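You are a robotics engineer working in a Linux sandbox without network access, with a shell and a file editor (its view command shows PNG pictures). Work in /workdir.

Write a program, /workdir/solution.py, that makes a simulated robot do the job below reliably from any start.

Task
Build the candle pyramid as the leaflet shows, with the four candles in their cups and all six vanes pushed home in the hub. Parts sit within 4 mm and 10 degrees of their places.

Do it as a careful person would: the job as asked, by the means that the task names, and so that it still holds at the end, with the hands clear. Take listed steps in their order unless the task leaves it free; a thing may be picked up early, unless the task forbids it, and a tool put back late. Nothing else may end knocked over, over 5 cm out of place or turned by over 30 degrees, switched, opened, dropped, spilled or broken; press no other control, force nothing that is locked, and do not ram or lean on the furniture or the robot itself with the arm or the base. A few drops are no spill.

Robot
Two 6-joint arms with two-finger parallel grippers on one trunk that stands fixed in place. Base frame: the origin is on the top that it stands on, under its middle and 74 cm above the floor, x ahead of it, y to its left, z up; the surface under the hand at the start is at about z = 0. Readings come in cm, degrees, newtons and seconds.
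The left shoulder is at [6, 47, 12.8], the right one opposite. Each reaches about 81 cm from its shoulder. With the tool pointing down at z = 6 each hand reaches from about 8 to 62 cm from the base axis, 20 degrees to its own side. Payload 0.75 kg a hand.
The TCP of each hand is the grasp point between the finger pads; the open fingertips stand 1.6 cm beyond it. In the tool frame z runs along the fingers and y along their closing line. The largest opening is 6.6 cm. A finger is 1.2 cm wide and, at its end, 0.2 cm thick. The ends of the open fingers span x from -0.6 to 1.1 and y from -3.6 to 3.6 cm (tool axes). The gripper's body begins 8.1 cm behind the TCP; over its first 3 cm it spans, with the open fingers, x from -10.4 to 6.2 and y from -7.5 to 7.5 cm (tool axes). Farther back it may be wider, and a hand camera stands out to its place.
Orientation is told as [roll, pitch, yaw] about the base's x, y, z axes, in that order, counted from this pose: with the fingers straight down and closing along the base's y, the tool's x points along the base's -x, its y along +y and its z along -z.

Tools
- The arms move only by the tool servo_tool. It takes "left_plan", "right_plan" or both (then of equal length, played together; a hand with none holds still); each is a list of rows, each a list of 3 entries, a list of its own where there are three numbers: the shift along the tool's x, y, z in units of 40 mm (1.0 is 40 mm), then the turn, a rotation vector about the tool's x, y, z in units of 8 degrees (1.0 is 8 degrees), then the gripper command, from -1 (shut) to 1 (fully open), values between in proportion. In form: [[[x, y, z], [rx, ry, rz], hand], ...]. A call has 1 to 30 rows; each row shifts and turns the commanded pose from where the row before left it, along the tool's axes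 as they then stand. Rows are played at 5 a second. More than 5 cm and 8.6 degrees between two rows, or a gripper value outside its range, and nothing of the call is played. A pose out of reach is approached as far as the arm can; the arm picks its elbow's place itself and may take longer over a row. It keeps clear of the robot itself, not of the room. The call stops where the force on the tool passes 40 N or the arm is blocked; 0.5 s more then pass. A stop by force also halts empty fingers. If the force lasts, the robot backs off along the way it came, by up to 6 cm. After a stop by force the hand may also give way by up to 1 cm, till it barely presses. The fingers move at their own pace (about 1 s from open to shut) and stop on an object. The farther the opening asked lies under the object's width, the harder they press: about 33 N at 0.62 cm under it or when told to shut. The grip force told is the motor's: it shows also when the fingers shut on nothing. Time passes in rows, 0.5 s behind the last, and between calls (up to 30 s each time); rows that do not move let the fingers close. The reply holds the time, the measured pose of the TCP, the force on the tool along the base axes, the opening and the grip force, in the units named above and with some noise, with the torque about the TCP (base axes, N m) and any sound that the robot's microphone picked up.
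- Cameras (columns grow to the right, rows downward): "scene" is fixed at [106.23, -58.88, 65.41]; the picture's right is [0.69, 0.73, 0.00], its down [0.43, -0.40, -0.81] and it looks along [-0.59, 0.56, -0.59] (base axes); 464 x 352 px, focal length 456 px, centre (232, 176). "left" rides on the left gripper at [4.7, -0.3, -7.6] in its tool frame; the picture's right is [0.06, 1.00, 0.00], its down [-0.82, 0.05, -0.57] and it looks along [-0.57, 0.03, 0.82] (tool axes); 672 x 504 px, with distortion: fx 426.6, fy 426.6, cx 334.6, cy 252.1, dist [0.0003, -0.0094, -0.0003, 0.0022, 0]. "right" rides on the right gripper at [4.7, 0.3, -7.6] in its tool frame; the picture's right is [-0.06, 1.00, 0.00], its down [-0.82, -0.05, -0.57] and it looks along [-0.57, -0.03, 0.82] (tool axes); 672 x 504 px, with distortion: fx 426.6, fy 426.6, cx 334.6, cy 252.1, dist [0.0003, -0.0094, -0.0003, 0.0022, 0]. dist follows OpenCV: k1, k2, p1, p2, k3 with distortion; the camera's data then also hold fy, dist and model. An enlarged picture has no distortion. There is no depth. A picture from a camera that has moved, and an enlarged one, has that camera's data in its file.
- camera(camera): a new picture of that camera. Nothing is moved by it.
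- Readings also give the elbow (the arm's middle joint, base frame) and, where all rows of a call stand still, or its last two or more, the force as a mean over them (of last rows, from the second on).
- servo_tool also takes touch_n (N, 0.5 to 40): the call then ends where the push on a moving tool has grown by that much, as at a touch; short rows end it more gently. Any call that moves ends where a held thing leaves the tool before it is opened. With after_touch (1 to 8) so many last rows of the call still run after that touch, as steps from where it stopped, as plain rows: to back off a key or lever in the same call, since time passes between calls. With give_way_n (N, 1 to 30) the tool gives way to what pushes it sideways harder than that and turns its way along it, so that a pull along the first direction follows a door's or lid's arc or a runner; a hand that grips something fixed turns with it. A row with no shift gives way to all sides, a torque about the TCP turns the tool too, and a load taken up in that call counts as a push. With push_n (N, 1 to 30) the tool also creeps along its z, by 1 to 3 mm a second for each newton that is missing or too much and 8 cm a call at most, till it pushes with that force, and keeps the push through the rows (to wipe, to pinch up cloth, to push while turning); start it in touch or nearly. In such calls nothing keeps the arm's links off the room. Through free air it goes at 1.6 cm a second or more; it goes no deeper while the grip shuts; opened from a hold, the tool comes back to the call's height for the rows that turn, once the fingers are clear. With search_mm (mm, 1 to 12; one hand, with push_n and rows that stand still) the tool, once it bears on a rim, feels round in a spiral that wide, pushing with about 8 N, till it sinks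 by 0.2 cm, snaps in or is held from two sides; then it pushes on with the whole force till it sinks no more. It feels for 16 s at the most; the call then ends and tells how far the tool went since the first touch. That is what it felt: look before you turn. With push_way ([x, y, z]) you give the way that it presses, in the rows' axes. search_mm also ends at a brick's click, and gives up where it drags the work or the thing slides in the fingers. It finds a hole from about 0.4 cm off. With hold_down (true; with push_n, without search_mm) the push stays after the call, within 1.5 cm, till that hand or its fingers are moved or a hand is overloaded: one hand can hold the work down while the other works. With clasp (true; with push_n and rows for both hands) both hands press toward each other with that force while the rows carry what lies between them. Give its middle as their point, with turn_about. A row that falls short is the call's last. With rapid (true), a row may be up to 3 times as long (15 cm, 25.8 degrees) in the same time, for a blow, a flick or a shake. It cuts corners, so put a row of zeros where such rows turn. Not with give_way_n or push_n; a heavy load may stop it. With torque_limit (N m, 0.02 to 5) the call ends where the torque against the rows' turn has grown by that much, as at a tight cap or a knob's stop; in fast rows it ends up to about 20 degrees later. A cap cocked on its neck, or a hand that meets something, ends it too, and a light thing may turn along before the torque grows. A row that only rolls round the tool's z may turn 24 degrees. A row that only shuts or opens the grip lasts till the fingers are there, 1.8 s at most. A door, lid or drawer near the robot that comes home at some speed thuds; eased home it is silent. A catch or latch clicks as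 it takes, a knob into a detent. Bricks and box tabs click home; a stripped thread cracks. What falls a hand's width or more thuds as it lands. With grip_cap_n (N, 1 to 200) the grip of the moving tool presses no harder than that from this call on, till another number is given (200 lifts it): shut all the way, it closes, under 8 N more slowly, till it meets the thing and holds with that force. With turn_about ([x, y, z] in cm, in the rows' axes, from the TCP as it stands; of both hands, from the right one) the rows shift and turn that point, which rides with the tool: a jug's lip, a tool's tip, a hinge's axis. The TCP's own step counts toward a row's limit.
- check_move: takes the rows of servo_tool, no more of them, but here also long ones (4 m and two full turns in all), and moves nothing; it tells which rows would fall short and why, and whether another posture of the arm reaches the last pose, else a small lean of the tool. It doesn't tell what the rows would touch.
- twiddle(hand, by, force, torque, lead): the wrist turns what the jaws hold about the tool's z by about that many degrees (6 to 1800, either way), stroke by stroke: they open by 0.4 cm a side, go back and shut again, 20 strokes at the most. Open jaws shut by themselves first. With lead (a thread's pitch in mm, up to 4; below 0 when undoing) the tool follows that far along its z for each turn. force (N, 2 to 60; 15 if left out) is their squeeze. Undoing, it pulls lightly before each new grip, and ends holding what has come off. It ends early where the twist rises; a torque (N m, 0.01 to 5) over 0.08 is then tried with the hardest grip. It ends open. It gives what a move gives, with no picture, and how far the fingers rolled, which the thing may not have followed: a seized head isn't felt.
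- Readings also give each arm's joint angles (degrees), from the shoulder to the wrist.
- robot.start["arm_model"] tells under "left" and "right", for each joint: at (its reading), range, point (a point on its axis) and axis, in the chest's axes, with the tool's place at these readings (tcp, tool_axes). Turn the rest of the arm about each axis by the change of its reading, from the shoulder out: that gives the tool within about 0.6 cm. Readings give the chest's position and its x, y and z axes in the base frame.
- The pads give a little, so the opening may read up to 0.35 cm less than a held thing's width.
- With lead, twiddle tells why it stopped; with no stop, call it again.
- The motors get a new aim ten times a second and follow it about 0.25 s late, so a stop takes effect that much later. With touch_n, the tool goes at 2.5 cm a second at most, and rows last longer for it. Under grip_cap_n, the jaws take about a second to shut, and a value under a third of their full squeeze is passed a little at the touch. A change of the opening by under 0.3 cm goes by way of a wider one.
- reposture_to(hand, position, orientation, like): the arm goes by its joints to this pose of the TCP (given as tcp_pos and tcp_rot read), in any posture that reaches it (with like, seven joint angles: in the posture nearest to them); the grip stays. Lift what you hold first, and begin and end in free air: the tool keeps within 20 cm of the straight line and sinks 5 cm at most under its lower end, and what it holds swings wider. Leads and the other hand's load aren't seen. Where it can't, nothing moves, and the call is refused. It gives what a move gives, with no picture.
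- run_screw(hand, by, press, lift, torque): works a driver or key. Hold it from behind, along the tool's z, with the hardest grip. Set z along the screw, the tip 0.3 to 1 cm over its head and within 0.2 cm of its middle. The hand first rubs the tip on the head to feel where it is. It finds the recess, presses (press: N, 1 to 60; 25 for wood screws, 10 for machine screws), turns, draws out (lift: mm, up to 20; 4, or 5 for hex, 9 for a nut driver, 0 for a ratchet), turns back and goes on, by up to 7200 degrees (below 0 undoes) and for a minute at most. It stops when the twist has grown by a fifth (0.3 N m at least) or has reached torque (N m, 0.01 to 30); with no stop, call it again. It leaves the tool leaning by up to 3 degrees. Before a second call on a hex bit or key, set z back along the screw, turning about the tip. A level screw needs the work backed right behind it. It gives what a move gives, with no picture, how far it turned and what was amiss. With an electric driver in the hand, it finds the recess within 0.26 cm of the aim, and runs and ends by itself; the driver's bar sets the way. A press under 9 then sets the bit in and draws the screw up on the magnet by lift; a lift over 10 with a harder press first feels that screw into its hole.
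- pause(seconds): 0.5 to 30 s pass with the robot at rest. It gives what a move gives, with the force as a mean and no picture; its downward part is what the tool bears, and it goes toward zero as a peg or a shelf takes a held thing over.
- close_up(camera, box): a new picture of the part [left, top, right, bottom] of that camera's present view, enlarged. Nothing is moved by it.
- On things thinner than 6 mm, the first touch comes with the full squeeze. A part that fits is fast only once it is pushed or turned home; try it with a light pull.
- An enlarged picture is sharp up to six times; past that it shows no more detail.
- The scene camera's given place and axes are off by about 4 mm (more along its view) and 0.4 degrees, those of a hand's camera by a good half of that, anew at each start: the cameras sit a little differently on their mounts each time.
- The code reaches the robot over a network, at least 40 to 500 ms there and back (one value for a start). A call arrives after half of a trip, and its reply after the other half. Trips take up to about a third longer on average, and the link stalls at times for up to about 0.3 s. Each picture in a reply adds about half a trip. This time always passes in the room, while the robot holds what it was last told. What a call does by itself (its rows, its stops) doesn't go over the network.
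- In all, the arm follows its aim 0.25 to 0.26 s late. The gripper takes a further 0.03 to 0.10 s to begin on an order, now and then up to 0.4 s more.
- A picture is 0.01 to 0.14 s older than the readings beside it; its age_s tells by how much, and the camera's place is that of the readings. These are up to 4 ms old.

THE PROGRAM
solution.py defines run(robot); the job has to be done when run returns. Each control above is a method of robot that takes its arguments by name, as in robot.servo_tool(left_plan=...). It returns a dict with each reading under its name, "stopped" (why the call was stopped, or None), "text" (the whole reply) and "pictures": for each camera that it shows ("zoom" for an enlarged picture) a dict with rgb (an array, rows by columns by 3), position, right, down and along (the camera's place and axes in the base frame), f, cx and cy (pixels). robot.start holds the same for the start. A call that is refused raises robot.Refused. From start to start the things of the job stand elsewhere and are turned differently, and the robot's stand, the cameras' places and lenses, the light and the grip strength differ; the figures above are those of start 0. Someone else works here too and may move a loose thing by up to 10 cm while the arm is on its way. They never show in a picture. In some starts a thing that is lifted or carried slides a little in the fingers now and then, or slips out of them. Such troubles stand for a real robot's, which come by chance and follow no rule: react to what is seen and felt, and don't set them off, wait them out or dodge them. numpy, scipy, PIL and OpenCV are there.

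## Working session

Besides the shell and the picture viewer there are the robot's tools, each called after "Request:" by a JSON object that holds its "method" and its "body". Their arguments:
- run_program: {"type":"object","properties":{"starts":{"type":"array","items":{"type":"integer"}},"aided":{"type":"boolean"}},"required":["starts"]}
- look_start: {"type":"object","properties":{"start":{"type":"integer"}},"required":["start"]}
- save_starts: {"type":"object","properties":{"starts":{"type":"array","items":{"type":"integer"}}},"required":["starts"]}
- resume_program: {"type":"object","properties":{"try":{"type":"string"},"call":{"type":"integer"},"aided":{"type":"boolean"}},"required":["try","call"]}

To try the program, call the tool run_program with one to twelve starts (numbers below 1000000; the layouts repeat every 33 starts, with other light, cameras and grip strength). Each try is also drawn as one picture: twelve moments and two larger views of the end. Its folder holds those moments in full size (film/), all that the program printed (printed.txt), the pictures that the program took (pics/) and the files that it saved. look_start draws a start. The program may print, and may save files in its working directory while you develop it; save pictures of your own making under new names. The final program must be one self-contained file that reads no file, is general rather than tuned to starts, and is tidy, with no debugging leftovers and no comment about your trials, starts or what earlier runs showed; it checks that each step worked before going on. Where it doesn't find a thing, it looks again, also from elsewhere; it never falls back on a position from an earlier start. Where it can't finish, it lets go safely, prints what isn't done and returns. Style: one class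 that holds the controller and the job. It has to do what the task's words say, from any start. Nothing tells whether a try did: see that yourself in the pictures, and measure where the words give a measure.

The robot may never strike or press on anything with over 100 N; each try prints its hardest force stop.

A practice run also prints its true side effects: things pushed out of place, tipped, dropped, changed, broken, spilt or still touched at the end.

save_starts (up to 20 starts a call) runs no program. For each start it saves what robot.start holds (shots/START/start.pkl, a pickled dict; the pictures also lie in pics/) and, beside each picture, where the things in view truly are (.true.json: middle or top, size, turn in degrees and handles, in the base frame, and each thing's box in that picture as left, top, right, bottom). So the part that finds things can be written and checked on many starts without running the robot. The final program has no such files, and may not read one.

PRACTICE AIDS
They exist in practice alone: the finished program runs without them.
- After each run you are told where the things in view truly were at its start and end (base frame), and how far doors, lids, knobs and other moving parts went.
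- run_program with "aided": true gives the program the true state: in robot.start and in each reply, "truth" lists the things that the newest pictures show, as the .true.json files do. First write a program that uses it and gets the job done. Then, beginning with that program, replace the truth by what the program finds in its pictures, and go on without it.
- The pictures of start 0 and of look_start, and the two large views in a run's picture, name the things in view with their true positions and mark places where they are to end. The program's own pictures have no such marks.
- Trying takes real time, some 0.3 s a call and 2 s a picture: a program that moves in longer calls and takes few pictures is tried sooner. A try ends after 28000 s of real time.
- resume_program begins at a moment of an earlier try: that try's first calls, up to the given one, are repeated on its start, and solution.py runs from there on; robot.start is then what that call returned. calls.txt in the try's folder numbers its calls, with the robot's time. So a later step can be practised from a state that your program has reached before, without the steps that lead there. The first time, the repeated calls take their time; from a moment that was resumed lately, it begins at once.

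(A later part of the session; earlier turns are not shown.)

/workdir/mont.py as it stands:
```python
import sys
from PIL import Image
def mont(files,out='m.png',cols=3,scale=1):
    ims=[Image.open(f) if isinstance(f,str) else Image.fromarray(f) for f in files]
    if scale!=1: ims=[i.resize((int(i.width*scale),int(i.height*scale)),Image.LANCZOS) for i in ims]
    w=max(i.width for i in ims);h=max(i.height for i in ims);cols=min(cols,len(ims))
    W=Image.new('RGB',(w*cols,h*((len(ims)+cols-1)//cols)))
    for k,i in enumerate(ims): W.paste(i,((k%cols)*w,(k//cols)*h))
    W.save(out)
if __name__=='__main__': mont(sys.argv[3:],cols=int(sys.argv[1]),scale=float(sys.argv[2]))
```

```bash
cd /workdir; ls runs/039_start222/ov | head -40 | tr '\n' ' '; grep "look" runs/039_start222/log.txt | sed -n 5,22p | cut -c1-150; cd runs/039_start222; python3 ../../mont.py 3 .8 ov/0024_*.jpg ov/0054_*.jpg ov/0085_*.jpg ov/0025_*.jpg ov/0055_*.jpg ov/0086_*.jpg; mv m.png ../../m.png 2>/dev/null; cd ../..; for f in runs/03[1-9]_*/log.txt; do grep -B7 "gripped yoke [0-9.]* 1.05" $f | grep "home_in\|gripped" | sed 's/.*home_in//; s/.*gripped yoke/ => /' | tr '\n' ' ' | sed 's/\( => [^[]*\)/\1\n/g' | sed "s|^|${f:5:12} |" | grep "=>"; done
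```

```text
0017_left.jpg 0019_left.jpg 0020_right.jpg 0022_right.jpg 0024_left.jpg 0025_scene.jpg 0050_scene.jpg 0052_left.jpg 0054_left.jpg 0055_scene.jpg 0081_scene.jpg 0083_left.jpg 0085_left.jpg 0086_scene.jpg 0112_scene.jpg 0114_left.jpg 0117_right.jpg 0132_left.jpg 0134_right.jpg 0136_left.jpg 0138_right.jpg 0140_left.jpg 0142_right.jpg 0144_left.jpg 0146_right.jpg 0148_left.jpg 0150_right.jpg 0152_left.jpg 0154_right.jpg 0157_right.jpg 0158_scene.jpg 0163_right.jpg 0166_right.jpg 0167_scene.jpg 0169_left.jpg 0173_right.jpg 0174_scene.jpg 0175_left.jpg 0177_right.jpg 0178_scene.jpg [24 54s]   look left f427 yoke+.66/z.8/s.9
[25 54s]   look scene f2068 yoke+.99/z1.9/s.9
[49 88s]   look scene f420 foot+.91/z.5/s.7 turn+.90/z.7/s.5 post+.92/z.5/s.7 post+.91/z.6/s.7 yoke+.98/z3.9/s.9 shaf+.88/z1.0/s.9 cand+.84/z.8/s.7 ca
[50 88s]   look scene f2071 yoke+.98/z.4/s.9
[52 101s]   look left f1030 yoke+.93/z3.7/s.9
[54 114s]   look left f427 yoke+.65/z.5/s.9
[55 114s]   look scene f2073 yoke+.98/z1.3/s.9
[80 144s]   look scene f420 foot+.91/z.5/s.6 turn+.89/z.7/s.5 post+.92/z.5/s.7 post+.90/z.6/s.7 yoke+.98/z3.4/s.9 shaf+.89/z.5/s.9 cand+.86/z.8/s.7 ca
[81 144s]   look scene f2062 yoke+.97/z.2/s.9
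[83 157s]   look left f1030 yoke+.92/z2.9/s.9
[85 170s]   look left f427 yoke+.67/z1.1/s.9
[86 170s]   look scene f2091 yoke+.97/z1.7/s.9
[111 199s]   look scene f420 foot+.91/z.5/s.7 turn+.89/z.7/s.5 post+.91/z.5/s.7 post+.90/z.6/s.7 yoke-.15/z1.4/s.9 shaf+.88/z.3/s.9 cand+.85/z.8/s.7 c
[112 199s]   look scene f2071 yoke-.34/z4.4/s.9
[114 212s]   look left f1031 yoke-.51/z4.3/s.9
[117 221s]   look right f1032 yoke-.29/z2.6/s.9
[132 247s]   look left f427 foot+.85/z1.4/s.4 vane+.91/z1.1/s.9 vane+.94/z.8/s.8 vane+.96/z.9/s.8 vane+.93/z.8/s.7 vane?.61/z.2/s1.0
[134 256s]   look right f427 foot+.91/z1.3/s.7 turn+.92/z1.4/s.5 vane+.88/z.7/s.9
031_start71/  [-0.08  0.02  0.06]  [-0.01 -0.04 -0.28]  [ 0.07 -0.06 -0.08]  =>  0.89 1.05 33.1 0  
031_start71/ [-0.11  0.07  0.1 ]  [ 0.05 -0.15  0.26]  [-0.09  0.08  0.05]  =>  0.92 1.05 32.9 0 
031_start90/  [-0.08  0.09 -0.04]  [ 0.03 -0.23  0.26]  [ 0.02 -0.13  0.11]  =>  0.91 1.05 23.5 0 
031_start96/  [ 0.02 -0.01 -0.11]  [-0.04 -0.03 -0.11]  =>  0.01 1.05 18.2 -18 
032_start37/  [-0.1   0.09 -0.18]  [-0.04 -0.01  0.22]  [0.11 0.08 0.13]  =>  0.89 1.05 32.8 0 
032_start96/  [-0.01  0.   -0.05]  [0.24 0.19 0.38]  [0.21 0.05 0.45]  [0.08 0.02 0.52]  [0.2  0.04 0.5 ]  =>  0.03 1.05 15.4 -10  
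032_start96/ [-0.2  -0.11 -0.22]  [-0.02 -0.13 -0.22]  [ 0.04 -0.02  0.24]  [ 0.01 -0.06  0.17]  =>  0.89 1.05 23.2 0 
033_start94/  [-0.1   0.06 -0.29]  [ 0.06 -0.09 -0.13]  [ 0.05 -0.05  0.17]  =>  0.9 1.05 32.6 0 
034_start162  [-0.1  -0.06 -0.06]  [ 0.01 -0.02 -0.06]  =>  0.0 1.05 25.9 -10  
034_start162 [ 0.08 -0.01 -0.02]  [ 0.04 -0.2   0.23]  [ 0.03 -0.12  0.13]  =>  0.92 1.05 33.4 0 
034_start76/  [ 0.17  0.09 -0.03]  [0.14 0.26 0.05]  [0.03 0.07 0.08]  =>  0.02 1.05 19.7 0  
034_start76/ [-0.21 -0.05 -0.22]  [-0.08  0.03 -0.11]  [0.05 0.03 0.26]  [-0.   -0.1   0.14]  =>  0.92 1.05 25.1 0 
035_start137  [-0.03  0.04 -0.06]  [ 0.01 -0.03 -0.02]  =>  0.0 1.05 22.9 0  
035_start137 [-0.05 -0.02 -0.05]  [0.02 0.   0.14]  =>  0.9 1.05 32.9 0 
035_start156  [ 0.06 -0.1  -0.01]  [ 0.07 -0.28  0.63]  [ 0.08 -0.15  0.63]  [ 0.11 -0.08  0.63]  [ 0.23 -0.06  0.62]  =>  0.02 1.05 15.6 0  
035_start156 [-0.17  0.07 -0.39]  [-0.02 -0.12 -0.17]  [ 0.1  -0.25  0.6 ]  [ 0.12 -0.07  0.59]  [ 0.25 -0.15  0.6 ]  [ 0.08 -0.06  0.6 ]  =>  0.0 1.05 15.3 0  
035_start156 [-0.02  0.   -0.44]  [-0.01  0.12 -0.21]  [ 0.09 -0.22  0.66]  [ 0.02 -0.03  0.62]  [0.06 0.01 0.29]  [0.13 0.02 0.13]  =>  0.93 1.05 20.3 0 
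035_start160  [-0.03  0.06  0.06]  [0.03 0.07 0.2 ]  [ 0.07 -0.02  0.34]  [0.14 0.04 0.41]  [0.09 0.1  0.29]  =>  0.89 1.05 33.3 0 
036_start152  [-0.09  0.04 -0.09]  [-0.02 -0.13  0.14]  =>  0.92 1.05 21.8 -10 
036_start195  [-0.05  0.07 -0.11]  [-0.04  0.02  0.05]  =>  0.02 1.05 18.9 -10  
036_start195 [ 0.11 -0.06  0.2 ]  [-0.1   0.04  0.14]  =>  0.89 1.05 24.3 0 
036_start70/  [-0.06 -0.01 -0.07]  [0.14 0.11 0.17]  [0.04 0.05 0.12]  =>  0.88 1.05 32.7 0 
037_start109  [ 0.1   0.11 -0.03]  [0.05 0.06 0.16]  =>  0.9 1.05 33.2 0 
037_start170  [-0.04  0.11 -0.15]  [-0.07 -0.09 -0.05]  =>  0.9 1.05 33.1 0  
037_start170 [-0.04 -0.09  0.05]  [ 0.03 -0.14  0.25]  [-0.1  -0.07  0.2 ]  [ 0.06 -0.02  0.2 ]  [ 0.01 -0.04  0.2 ]  =>  0.91 1.05 32.8 0 
037_start189  [-0.17 -0.07 -0.17]  [ 0.02 -0.19  0.58]  [-0.02 -0.02  0.57]  [ 0.13 -0.06  0.58]  [ 0.3  -0.1   0.57]  =>  0.0 1.05 24.2 0  
037_start189 [-0.02  0.02 -0.43]  [-0.19  0.06 -0.18]  [ 0.1  -0.21  0.21]  [-0.05  0.    0.1 ]  =>  0.89 1.05 31.3 0 
037_start228  [-0.04 -0.06 -0.08]  [-0.06 -0.07  0.01]  =>  0.0 1.05 20.2 -10  
037_start228 [-0.03 -0.05 -0.03]  [ 0.04 -0.14  0.27]  [-0.07 -0.13  0.14]  [ 0.1  -0.17  0.29]  [ 0.05 -0.14  0.27]  =>  0.9 1.05 25.7 0 
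039_start222  [-0.04 -0.08 -0.08]  [ 0.13 -0.27  0.58]  [ 0.07 -0.18  0.56]  [ 0.09 -0.11  0.56]  [ 0.06 -0.1   0.54]  =>  0.02 1.05 24.0 0  
039_start222 [-0.15 -0.07 -0.4 ]  [-0.03 -0.05 -0.13]  [ 0.07 -0.13  0.59]  [ 0.17 -0.14  0.57]  [ 0.19 -0.06  0.55]  [ 0.14 -0.02  0.57]  =>  0.0 1.05 25.8 0  
039_start222 [-0.21  0.08 -0.48]  [-0.2   0.14 -0.23]  [ 0.18 -0.21  0.6 ]  [ 0.15 -0.06  0.57]  [ 0.2  -0.12  0.57]  [ 0.28 -0.1   0.56]  =>  0.0 1.05 25.7 0 
039_start261  [-0.05 -0.01  0.03]  [-0.03  0.08 -0.02]  =>  0.03 1.05 26.1 -18  
039_start261 [-0.07  0.07 -0.08]  [ 0.04 -0.14  0.22]  [ 0.07 -0.08  0.08]  =>  0.89 1.05 33.0 0 
```

View /workdir/m.png

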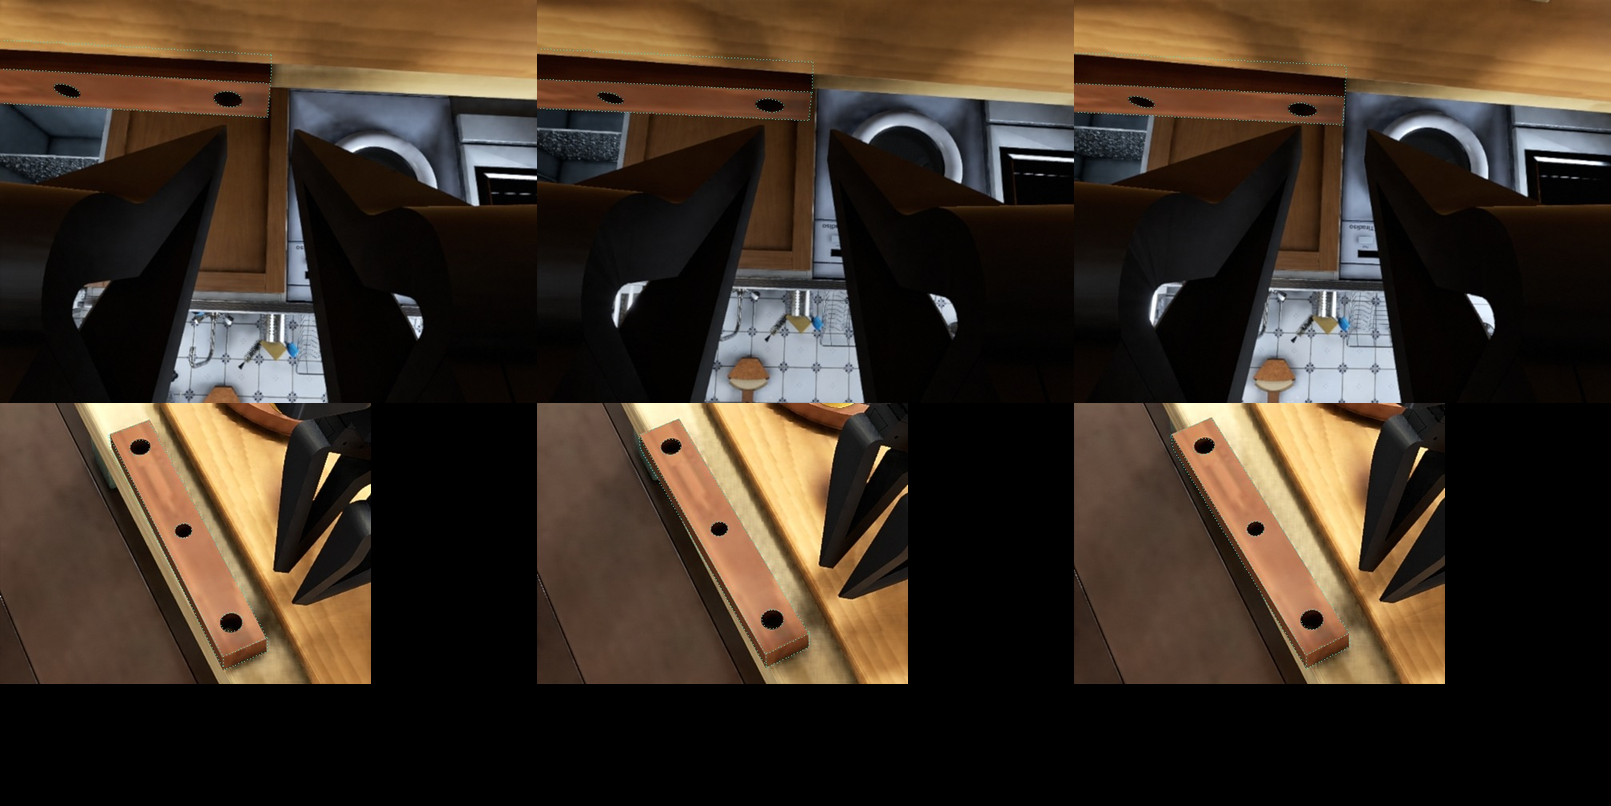

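```bash
cd /workdir; ls; diff -rq src src_v8; cmp solution.py solution_v7_final.py; wc -l src/*
```

```text
__pycache__
build.sh
exp
final.sh
m.png
m2.png
m_scene.png
mont.py
pics
resume.txt
runs
shots
solution.py
solution_v7_final.py
src
src_v1
src_v2
src_v3
src_v4
src_v5
src_v6
src_v7
src_v8
start0
tr.py
   245 src/a_geom.py
    88 src/a_kin.py
   329 src/a_parts.py
   194 src/b_view.py
   214 src/c_fit.py
   170 src/d_state.py
   295 src/e_look.py
   220 src/f_plan.py
   158 src/g_move.py
   142 src/h_find.py
   304 src/i_hand.py
   284 src/j_job.py
     8 src/z_run.py
  2651 total
```

```bash
cd /workdir; cat src/i_hand.py
```

```text
    # ------------------------------------------------------------ handling a part

    def grasp(self, plan, force):
        """Shuts the fingers on a part as planned. False if it has been moved, so that a new plan is needed."""
        arm, body = plan.arm, plan.start.body
        grips, planned = body.kind.grips, self.place(body)
        tool = plan.tool = inverse(planned) @ hand_for(plan.start, plan.first, grips, plan.grip)
        arm.opening = arm.release = opening_for(plan.start, plan.first, grips, plan.grip)
        self.reach(arm, [planned @ tool @ shift(z=-back) for back in (BACK_OFF, 0)])
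        self.loosen(body, self.slack(body) / 3)
        seen = [self.look(camera, [body])[0] for camera in (arm.camera, self.scene)]
        if seen.count(True) <= seen.count(False) and not self.check(body, seen=seen):
            self.lose(body)
            raise Trouble(f'the {body.name} is not where it was')
        hand = self.place(body) @ tool
        moved = offset(planned @ tool, hand)
        LOG('moved', moved[:3], np.degrees(moved[3:]))
        if norm(moved[:3]) > 1 or norm(moved[3:]) > .17:
            return False
        if seen.count(True) <= seen.count(False):
            self.reach(arm, [hand @ shift(z=-back) for back in (BACK_OFF, 0)])
            self.look(arm.camera, [body])
            hand = self.place(body) @ tool
        back, tips = -.7 * hand[:3, 2], [(.4, 0, 1.7)]
        self.home_in(arm, hand @ shift(z=-3), back, tips, np.eye(3), .3, tries=2)
        self.home_in(arm, hand, back, tips, np.eye(3), .2, tries=4)
        if abs(plan.start.skews[plan.first]) > 20:
            self.set_fingers(arm, 0, 6)
        self.set_fingers(arm, 0, force)
        LOG('gripped', body.name, arm.gap, grips.widths[plan.grip], self.reply[arm.name + '_finger_force'], plan.start.skews[plan.first])
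        if not -.4 < arm.gap - grips.widths[plan.grip] < .3:
            body.shunned, body.finder = body.shunned + [hand], None
            self.open_hand(arm)
            raise Trouble(f'the fingers did not get a good hold of the {body.name}')
        return True

    def take(self, plan):
        """Picks a part up as planned. False if it has been moved."""
        arm, body = plan.arm, plan.start.body
        if not self.grasp(plan, GRIP_FORCE.get(body.name, 200)):
            return False
        held, gripping = body.kind.grips.poses[plan.grip], self.place(arm.hand)
        expected, axes = self.place(body) @ plan.tool @ inverse(held), twists(held)
        local, swung = inverse(gripping) @ expected, bool(plan.start.skews[plan.first])
        arm.source = [] if swung or body.seat or body.stuck_in else [self.station(body, None, expected[None], (0, 0, 3))]
        arm.gripped, arm.hooked = shift(y=-(local @ held)[1, 3]) @ local, body.kind.grips.hooks[plan.grip]
        self.unseat(body)
        self.put(body, arm.hand, arm.gripped, axes @ spread((.15, .03, .15), (2, 4, 2)) @ axes.T)
        arm.held, arm.tries, body.stuck_in = body, 0, None
        self.slide(arm, shift(*plan.start.ways[plan.first]) @ gripping)
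        seen = self.look(arm.camera, [body])
        if not seen[0] and not self.check(body, seen=seen + self.look(self.scene, [body])):
            if swung:
                self.put_down(arm)
            else:
                self.slide(arm, gripping, learning=0)
                self.let_go(arm, self.board)
            raise Trouble(f'the {body.name} does not lie in the fingers as it should')
        return True

    def open_hand(self, arm):
        """Opens the fingers and draws them back; the hand leans a little where the arm is too short for that."""
        self.set_fingers(arm, arm.release)
        ends = self.place(arm.hand) @ shift(z=-BACK_OFF) @ [spin(EY, lean) for lean in (0, 4, -4, 8, -8)]
        self.slide(arm, ends[np.argmax(self.postures(arm, ends)[:, 2] > JOINT_LOW[2] - 4)])

    def let_go(self, arm, parent):
        """Leaves the held part to a parent, and draws the hand back."""
        body, arm.held = arm.held, None
        self.attach(body, parent)
        self.loosen(body, spread(.12, 2.5))
        self.open_hand(arm)

    def best_place(self, arm, station, local):
        """Which of a station's poses suits a part that lies so in the hand; None if none does."""
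        grips = grip_table([[(inverse(local), (0, 0, 0, 1), arm.gap, arm.release, 0, arm.hooked)]])
        grips.least = 0  # the part is in the hand already, so any room will do
        k, cost = self.easiest(arm, station, grips, 0, 30)
        return k if cost < 30 else None

    def choose_rest(self, arm, stations):
        """The pose at which to leave the held part, and whether it has to be lowered as it was gripped."""
        for station in chain(stations, islice(self.rests(arm.held), 200), arm.source):
            for local in (arm.held.local, arm.gripped):
                k = self.best_place(arm, station, local)
                if k is not None:
                    return station.poses[k], local is not arm.held.local
        raise Trouble(f'there is no place to put the {arm.held.name} down')

    def put_down(self, arm, stations=()):
        """Puts the held part down at the first of these stations that suits, or else at any free place.

        One that has tipped too far in the fingers tips back as it lands."""
        body, (T, tipped) = arm.held, self.choose_rest(arm, stations)

        def hand(height):
            return shift(z=height) @ T @ inverse(arm.gripped if tipped else body.local)

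        droop = np.subtract(*(carry(U, body.model.corners)[:, 2].min() for U in (T, hand(0) @ body.local)))
        self.reach(arm, [hand(3 + max(droop, 0)), hand(0)])
        self.loosen(body, self.slack(body) / 3)
        self.loosen(self.board, spread((0, 0, .03), 0))
        for camera in (arm.camera, self.scene):
            self.look(camera, [body])
        LOG('put down', tipped, droop, np.degrees(offset(arm.gripped, body.local)[3:]))
        self.home_in(arm, hand(.6), EZ / 2, [(0, 0, 0)], np.eye(3), .3, tries=2)
        landed = self.place(arm.hand)[2, 3] > hand(1)[2, 3]
        if not landed:
            self.slide(arm, hand(-.25), .3, learning=0)
        if tipped:
            self.put(body, arm.hand, arm.gripped, self.slack(body))
        self.let_go(arm, self.board)
        body.finder = None
        if True not in [self.look(camera, [body])[0] for camera in (arm.camera, self.scene)] and not self.check(body):
            self.lose(body)
            self.find_missing()

    def home(self, seat):
        """Where a seat's part belongs, going by the parts that carry it."""
        T = self.place(seat.parent) @ seat.local
        bearers = seat.stages[0][1]
        if seat.kind not in (YOKE, SHAFT, HUB) or not all(body.seat for body in bearers):
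            return T
        if seat.kind is YOKE:
            ends = [(0, 0, TENON), (0, 0, POST_LENGTH - TENON)]
            a, b = (max(carry(self.place(post), ends), key=lambda end: end[2]) for post in bearers)
            return pose(tilt(T[:3, 0], (a - b) * np.sign((a - b) @ T[:3, 0])) @ T[:3, :3], (a + b) / 2)
        bearing = carry(self.place(self.foot), (0, 0, 1.6))
        return pose(tilt(T[:3, 2], self.middle(bearers[0]) - bearing), bearing) @ shift(*-bearing) @ T

    def way_out(self, seat):
        return self.home(seat)[:3, :3] @ seat.way

    def hand_at(self, arm, seat, height):
        """The hand's pose that has the held part this far short of its seat."""
        return self.home(seat) @ shift(*seat.way * height) @ inverse(arm.held.local)

    def shortfall(self, body, seat):
        """How far a part is short of its seat, and how far off the way to it."""
        misses = carry(inverse(self.home(seat)) @ self.place(body), seat.tips) - seat.tips
        heights = misses @ seat.way
        return heights.max(), norm(misses - np.outer(heights, seat.way), axis=1).max()

    def watch(self, arm, seat, stage, within, first=False):
        """Looks at a held part and what it is to enter, from more and more sides, till it is known to about within
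        how they stand to each other. The other hand's camera helps; at first it has to come and look."""
        body, helper, (height, bearers) = arm.held, self.other(arm), stage
        spots, way = carry(self.home(seat), seat.tips + height * seat.way), self.way_out(seat)
        shown = [body] + [bearer for bearer in bearers if bearer.kind is YOKE]
        corners = [carry(self.place(member), member.model.corners) for member in shown]
        points = np.concatenate([*corners, spots + 2.5, spots - 2.5])
        bodies, tried = [*bearers, body], [] if first else [helper.q]

        def look(*cameras):
            for camera in cameras:
                self.look(camera, bodies, points)
            rates = [self.spot_rates(body, bearer, self.middle(bearer) if bearer.kind is YOKE else
                                     min(spots, key=lambda spot: norm(spot - self.middle(bearer)))) for bearer in bearers]
            return max((rate @ self.doubt @ rate.T for rate in rates), key=np.trace)

        for member in bodies:
            self.stir(member, .1 if member is self.foot else .25)
        doubt = look(arm.camera, self.scene, *[helper.camera] * (not first))
        for count in range(4):
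            LOG('  doubt', np.sqrt(np.diag(doubt)))
            along = way @ doubt @ way
            if tried and max(np.trace(doubt) - along, 2 * along) < (within * (1 + count / 3)) ** 2:
                return
            if self.observe(helper, tried, spots, bodies, doubt, way):
                before, doubt = doubt, look(helper.camera)
                if np.trace(doubt) > 1.5 * np.trace(before):
                    doubt = look(arm.camera, self.scene)
        LOG('  doubt!', np.sqrt(np.diag(doubt)))
        if np.trace(doubt) > .4 ** 2:
            raise Trouble(f'the {body.name} cannot be seen well enough at its seat')

    def enter(self, arm, seat, stage):
        """Aims the held part at an opening and tries it lightly, again and again till it is seen to have gone in.

        A vane is aimed a little high, as the hub gives way upward but not downward."""
        body, height, high = arm.held, stage[0], shift(z=.09 * (seat.kind is VANE))
        for count in range(8):
            way, tips = self.way_out(seat), carry(body.local, seat.tips)
            across = np.eye(3) - np.outer(way, way)
            self.slide(arm, self.hand_at(arm, seat, height + .9))
            if count % 2 == 0 and (count or stage is not seat.stages[0]) or (count and seat.kind is VANE):
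                self.watch(arm, seat, stage, .05 if count else .065)
            self.home_in(arm, high @ self.hand_at(arm, seat, height + .35), way / 2, tips, across, .13, 4)
            self.slide(arm, high @ self.hand_at(arm, seat, height - .6), .3, learning=0)
            LOG('peck', body.name, height, np.array(self.shortfall(body, seat)), self.reply[arm.name + '_contact_force'])
            if self.shortfall(body, seat)[0] < height - .25:
                self.watch(arm, seat, stage, .16)
                LOG('seen', np.array(self.shortfall(body, seat)))
                short, aside = self.shortfall(body, seat)
                if short < height - .25 and aside < .35:
                    return
        raise Trouble(f'the {body.name} does not go in')

    def withdraw(self, arm, seat, outside):
        """Draws the held part back to a pose of the hand, and on till the loose frame is seen not to come along."""
        way, stage = self.way_out(seat), seat.stages[0]
        for farther in (0, 1.2, 2.4, 3.6):
            self.slide(arm, shift(*farther * way) @ outside)
            self.watch(arm, seat, stage, .16)
            LOG('withdrawn', farther, np.array(self.shortfall(arm.held, seat)))
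            if self.shortfall(arm.held, seat)[0] > stage[0] + 1:
                return

    def insert(self, arm, seat):
        """Brings the held part into a seat, pushes it home, and lets go once it is seen to be there."""
        body, clear = arm.held, seat.stages[0][0] + 1.5
        self.reach(arm, [self.hand_at(arm, seat, clear), self.hand_at(arm, seat, 0)])
        self.watch(arm, seat, seat.stages[0], .06, first=True)
        outside = self.place(arm.hand)
        try:
            for stage in seat.stages:
                self.enter(arm, seat, stage)
            for count in range(4):
                if count:
                    self.slide(arm, self.hand_at(arm, seat, self.shortfall(body, seat)[0] + .3), .3, learning=0)
                self.slide(arm, self.hand_at(arm, seat, -.3), .3, learning=0)
                self.watch(arm, seat, seat.stages[-1], .16)
                LOG('in', np.array(self.shortfall(body, seat)), self.reply[arm.name + '_contact_force'])
                if self.shortfall(body, seat)[0] < .22:
                    break
            else:
                raise Trouble(f'the {body.name} does not go home')
        except Trouble:
            self.withdraw(arm, seat, outside) if arm.held else self.open_hand(arm)
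            raise
        seat.part, body.seat = body, seat
        self.let_go(arm, seat.parent)

    def plan_turn(self, angle):
        """An arm and the poses of its hand that turn the hub by a vane, its blade loosely between the open fingers.

        These point along the vane toward the hub, or from over the hub outward."""
        centre, lead = self.middle(self.hub), 7 * np.sign(angle)
        turns = np.r_[np.linspace(0, angle + lead, int(abs(angle) / 4) + 4), angle + lead / 2, angle]
        around, choices = self.obstacles([*self.arms, self.hub, *self.rotor()]), []
        slopes = [(-1, pitch) for pitch in (25, 35, 50, 65, 80)] + [(1, pitch) for pitch in (50, 65, 80)]
        for vane, arm, (outward, pitch), share in product(self.rotor(), self.arms, slopes, (1, .5)):
            tip = carry(self.place(vane), (5.9 + outward / np.tan(np.radians(pitch)), 0, 0)) - 1.3 * EZ - centre
            azimuths = heading(outward * tip) + angle / 2 + share * (turns - angle / 2)
            poses = [pose(aim(azimuth, pitch), centre + turn(EZ, a) @ tip) @ shift(-.37, 0, -1.72)
                     for a, azimuth in zip(turns, azimuths)]
            poses = [poses[0] @ shift(z=-BACK_OFF), *poses, poses[-1] @ shift(z=-BACK_OFF)]
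            postures = self.postures(arm, np.array(poses))
            if np.abs(np.diff(postures, axis=0)).max() < 20:
                cost = strain(postures).max() + travel(postures[0] - arm.q) / 60 - share + (outward > 0 or pitch < 30)
                choices.append((cost, arm, poses, postures))
        for cost, arm, poses, postures in sorted(choices, key=lambda choice: choice[0]):
            rooms = chain((self.clearance(arm, q, BLADE_GAP, self.obstacles(self.arms)) for q in postures[:2]),
                          (self.clearance(arm, q, BLADE_GAP, around) - 1 for q in postures[::2]))
            if cost < 12 and all(room > .15 for room in rooms):
                return Record(arm=arm, poses=poses, angle=angle)

    def turn_rotor(self, angles):
        """Turns the hub toward the first of some angles that it can, if need be only half way. False if it cannot."""
        steps = (self.plan_turn(share * float(np.clip(angle, -70, 70))) for share in (1, .5) for angle in angles)
        plan = next(filter(None, steps), None)
        if not plan:
            return False
        LOG('turn', plan.angle, plan.arm.name)
        arm, poses = plan.arm, plan.poses
        arm.opening = BLADE_GAP
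        self.reach(arm, poses[::2])
        self.home_in(arm, poses[0] @ shift(z=1), -poses[0][:3, 2], [(0, 0, 1.7)], np.eye(3), .35, tries=2)
        self.slide(arm, poses[1])
        self.hub.local = self.hub.local @ spin(EZ, plan.angle)
        self.trace(arm, poses[2:-1])
        self.slide(arm, poses[-1])
        self.find_rotor(self.scene)
        return True

    def lean(self):
        """How the hub's middle stands beside the plumb line through the foot's."""
        return (self.middle(self.hub) - self.middle(self.foot)) * (1, 1, 0)

    def drag(self, body, local, force):
        """Grips a body where it stands, and draws it to a pose nearby in its parent's axes. False if it does not."""
        way = self.place(body.parent)[:3, :3] @ (local - body.local)[:3, 3]
        station = self.station(body, body, body.kind.alike, way)
        plan = self.plan_carry(station, station, 25.)
        if not plan or not self.grasp(plan, force):
            return False
        hand, body.local = self.relative(plan.arm.hand, body), local
        self.slide(plan.arm, self.place(body) @ hand, .3)
        self.open_hand(plan.arm)
        return True

    def straighten(self):
        """Draws the loose frame upright by the hub, which stays down on the shaft; a little farther for its play."""
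        self.straightened += 1
        self.find_rotor(self.scene)
        foot, facing = self.place(self.foot), heading(self.place(self.hub)[:3, 0])
        upright = pose(turn(EZ, facing), foot[:3, 3] + HUB_HEIGHT * EZ - .15 * unit(self.lean()))
        self.drag(self.hub, inverse(foot) @ upright, 8)
        self.stir(self.foot, .1)
        self.check(self.foot)
        for body in self.seated():
            self.loosen(body, self.slack(body) * (4 if body.kind in (POST, YOKE, SHAFT) else .5))
        self.review(self.seated())
```

```bash
cd /workdir; cat src/g_move.py
```

```text
    # ------------------------------------------------------------ moving

    def rows(self, arm, aims):
        """The servo's rows that take an arm's command through these postures."""
        rows = []
        for q in aims:
            whole = offset(*tool_pose(arm.shoulder, np.array([arm.aim, q])))
            count = int(max(norm(whole[:3]) / 4.2, np.degrees(norm(whole[3:])) / 7.5)) + 1
            poses = tool_pose(arm.shoulder, np.linspace(arm.aim, q, count + 1))
            for step in map(offset, poses, poses[1:]):
                rows.append([(step[:3] / 4).tolist(), (np.degrees(step[3:]) / 8).tolist(), 2 * arm.opening / WIDEST - 1])
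            arm.aim = q
        return rows

    def play(self, arm, aims, **options):
        """Commands an arm through some postures, and notices if it is stopped or loses what it holds."""
        if arm.adrift:
            self.anchor(arm)
        rows = self.rows(arm, aims)
        for first in range(0, len(rows), 30):
            arm.adrift = True
            stopped = self.read(self.robot.servo_tool(**{arm.name + '_plan': rows[first:first + 30]}, **options))['stopped']
            arm.adrift = bool(stopped)
            self.feel_loads()
            if stopped:
                raise Trouble(f'a move was stopped: {stopped}')

    def feel_loads(self):
        for arm in self.arms:
            if arm.held and arm.gap < .35:
                body, arm.held, arm.opening, arm.adrift = arm.held, None, arm.release, True
                self.lose(body)
                still = {arm.name + '_plan': [[[0] * 3, [0] * 3, 2 * arm.opening / WIDEST - 1]]}
                for _ in range(2):
                    self.read(self.robot.servo_tool(**still))
                raise Trouble(f'the {body.name} slipped out of the fingers')

    def neutral(self, arm):
        """The command under which an arm stays where it is without pushing."""
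        return arm.q - lag(arm.q, 0) - arm.bias

    def anchor(self, arm):
        """Sends an arm to where it is, so that its command is known exactly again."""
        arm.aim, arm.adrift = self.neutral(arm), False
        T = tool_pose(arm.shoulder, arm.aim)
        self.read(self.robot.reposture_to(hand=arm.name, position=T[:3, 3].tolist(), orientation=told_turn(T),
                                          like=self.reply[arm.name + '_joint angles']))

    def follow(self, arm, postures, learning=.15):
        """Takes the joints through some postures; each is commanded ahead by its sag and its friction. A share of
        what is missed at the end goes into later commands."""
        aims, reached, way = [], arm.q, np.zeros(6)
        for q in postures:
            moves = np.abs(q - reached) > .06
            way, reached = np.where(moves, np.sign(q - reached), way), np.where(moves, q, reached)
            aims.append(q - lag(q, way) - arm.bias)
        self.play(arm, aims)
        arm.bias += learning * np.clip(arm.q - reached, -1, 1)

    def go(self, arm, goal, insist=True):
        """Takes an arm to a posture by a clear way; if need be, the other arm is parked first."""
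        path = self.route(arm, goal) if np.isfinite(goal).all() else None
        if path is None and insist and not self.other(arm).held:
            self.park(self.other(arm), insist=False)
            return self.go(arm, goal, insist=False)
        if path is None:
            raise Trouble(f'the {arm.name} arm finds no clear way')
        postures = []
        for a, b in zip([arm.q] + path, path):
            steps = np.linspace(0, 1, int(travel(b - a) / 2.7) + 4)[1:, None]
            postures += list(a + (b - a) * (steps - .12 * np.sin(2 * np.pi * steps)))
        self.follow(arm, postures)

    def trace(self, arm, poses, learning=.15):
        """Takes the hand through some poses that lie near each other."""
        postures = self.postures(arm, np.array(poses))
        if not ((np.abs(np.diff(postures, axis=0, prepend=[arm.q])) < 25).all()
                and (postures > JOINT_LOW - 9).all() and (postures < JOINT_HIGH + 4).all()):
            raise Trouble(f'the {arm.name} arm cannot go straight there')
        stand = boxes([(self.stand.model, self.place(self.stand))])
        now, then = (self.spaces(arm, q, arm.gap, stand, 0).min() for q in (arm.q, postures[-1]))
        if then < min(now, 0):
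            raise Trouble(f"the {arm.name} arm would touch the leaflet's stand")
        self.follow(arm, postures, learning)

    def slide(self, arm, T, step=.8, learning=.15):
        """Takes the hand to a pose on a straight line."""
        start = self.place(arm.hand)
        whole = offset(start, T)
        parts = np.linspace(0, 1, int(max(norm(whole[:3]), 12 * norm(whole[3:])) / step) + 2)[1:]
        self.trace(arm, [start @ nudge(whole * part) for part in parts], learning)

    def home_in(self, arm, T, back, points, across, within, tries=3):
        """Takes the hand to a pose, again and again from a little way back, till some of its points are no
        farther off than within; across weighs the directions."""
        for count in range(tries):
            if count:
                self.slide(arm, shift(*back) @ T, learning=0)
            self.slide(arm, T, .4, learning=.5 / (1 + count / 2))
            misses = (carry(self.place(arm.hand), points) - carry(T, points)) @ across
            LOG('  home_in', misses[0])
            if norm(misses, axis=1).max() < within:
                break

    def set_fingers(self, arm, opening, force=200):
        if arm.adrift:
            self.anchor(arm)
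        arm.opening = opening
        self.play(arm, [arm.aim], grip_cap_n=force)

    def park(self, arm, insist=True):
        goal = self.postures(arm, pose(aim(-20 * arm.side, 80), (28, 36 * arm.side, 30)))
        if travel(goal - arm.q) > 4:
            self.go(arm, goal, insist)

    def reach(self, arm, poses):
        """Takes the hand to the first of some poses that it is going to work at, with the other arm out of the way."""
        other, postures = self.other(arm), self.postures(arm, np.array(poses))
        bounds = boxes(self.arm_solids(other))
        if np.isfinite(postures).all() and min(self.spaces(arm, q, WIDEST, bounds).min() for q in postures) < 3:
            self.park(other)
        self.go(arm, postures[0])

    def viewpoints(self, arm, spots, subjects, doubt=np.eye(3), way=EZ):
        """Postures in which an arm's camera shows some spots, the best first: those with a free view that leaves
        the least of a doubt about their place across a way."""
        middle, eye = spots.mean(0), arm.camera.local[:3, 3]
        spots = np.concatenate([spots + 1.2 * side for side in (*np.eye(3), *-np.eye(3))])
        hands = np.array([pose(aim(azimuth, slope + 17), middle - aim(azimuth, slope)[:, 2] * distance) @ shift(*-eye)
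                          for azimuth in range(-135, 136, 15) for slope in (10, 22, 35, 50) for distance in (27, 34, 42)])
        postures = self.postures(arm, hands)
        solids, bounds = self.solids([arm, *subjects]), self.obstacles([arm])
        across, rated = np.eye(3) - np.outer(way, way), []
        for q, hand, cost in zip(postures, hands, strain(postures)):
            if cost < 3 and hand[2, 3] > 12:
                place = carry(hand, eye)
                ray = unit(middle - place)
                slices = gather_slices([(model, shift(*-place) @ T) for model, T in solids])
                shown = 1 - hidden(spots - place, slices).mean()
                left = np.linalg.inv(np.linalg.inv(doubt) + shown ** 2 * (np.eye(3) - .99 * np.outer(ray, ray)) / .025 ** 2)
                effort = cost / 3 + travel(q - arm.q) / 80
                rated.append((50 * np.sqrt(np.trace(across @ left)) + 3 * (1 - shown) + effort, q))
        for _, q in sorted(rated, key=lambda pair: pair[0]):
            if self.spaces(arm, q, WIDEST, bounds).min() >= 3:
                yield q

    def observe(self, arm, tried, *wanted):
        """Takes an arm to the best of its viewpoints that it has not tried yet. False if there is none."""
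        fresh = (q for q in self.viewpoints(arm, *wanted) if all(travel(q - old) > 10 for old in tried))
        for q in islice(fresh, 4):
            tried.append(q)
            if travel(q - arm.q) < 4:
                return True
            if self.route(arm, q):
                self.go(arm, q, insist=False)
                return True
        return False
```

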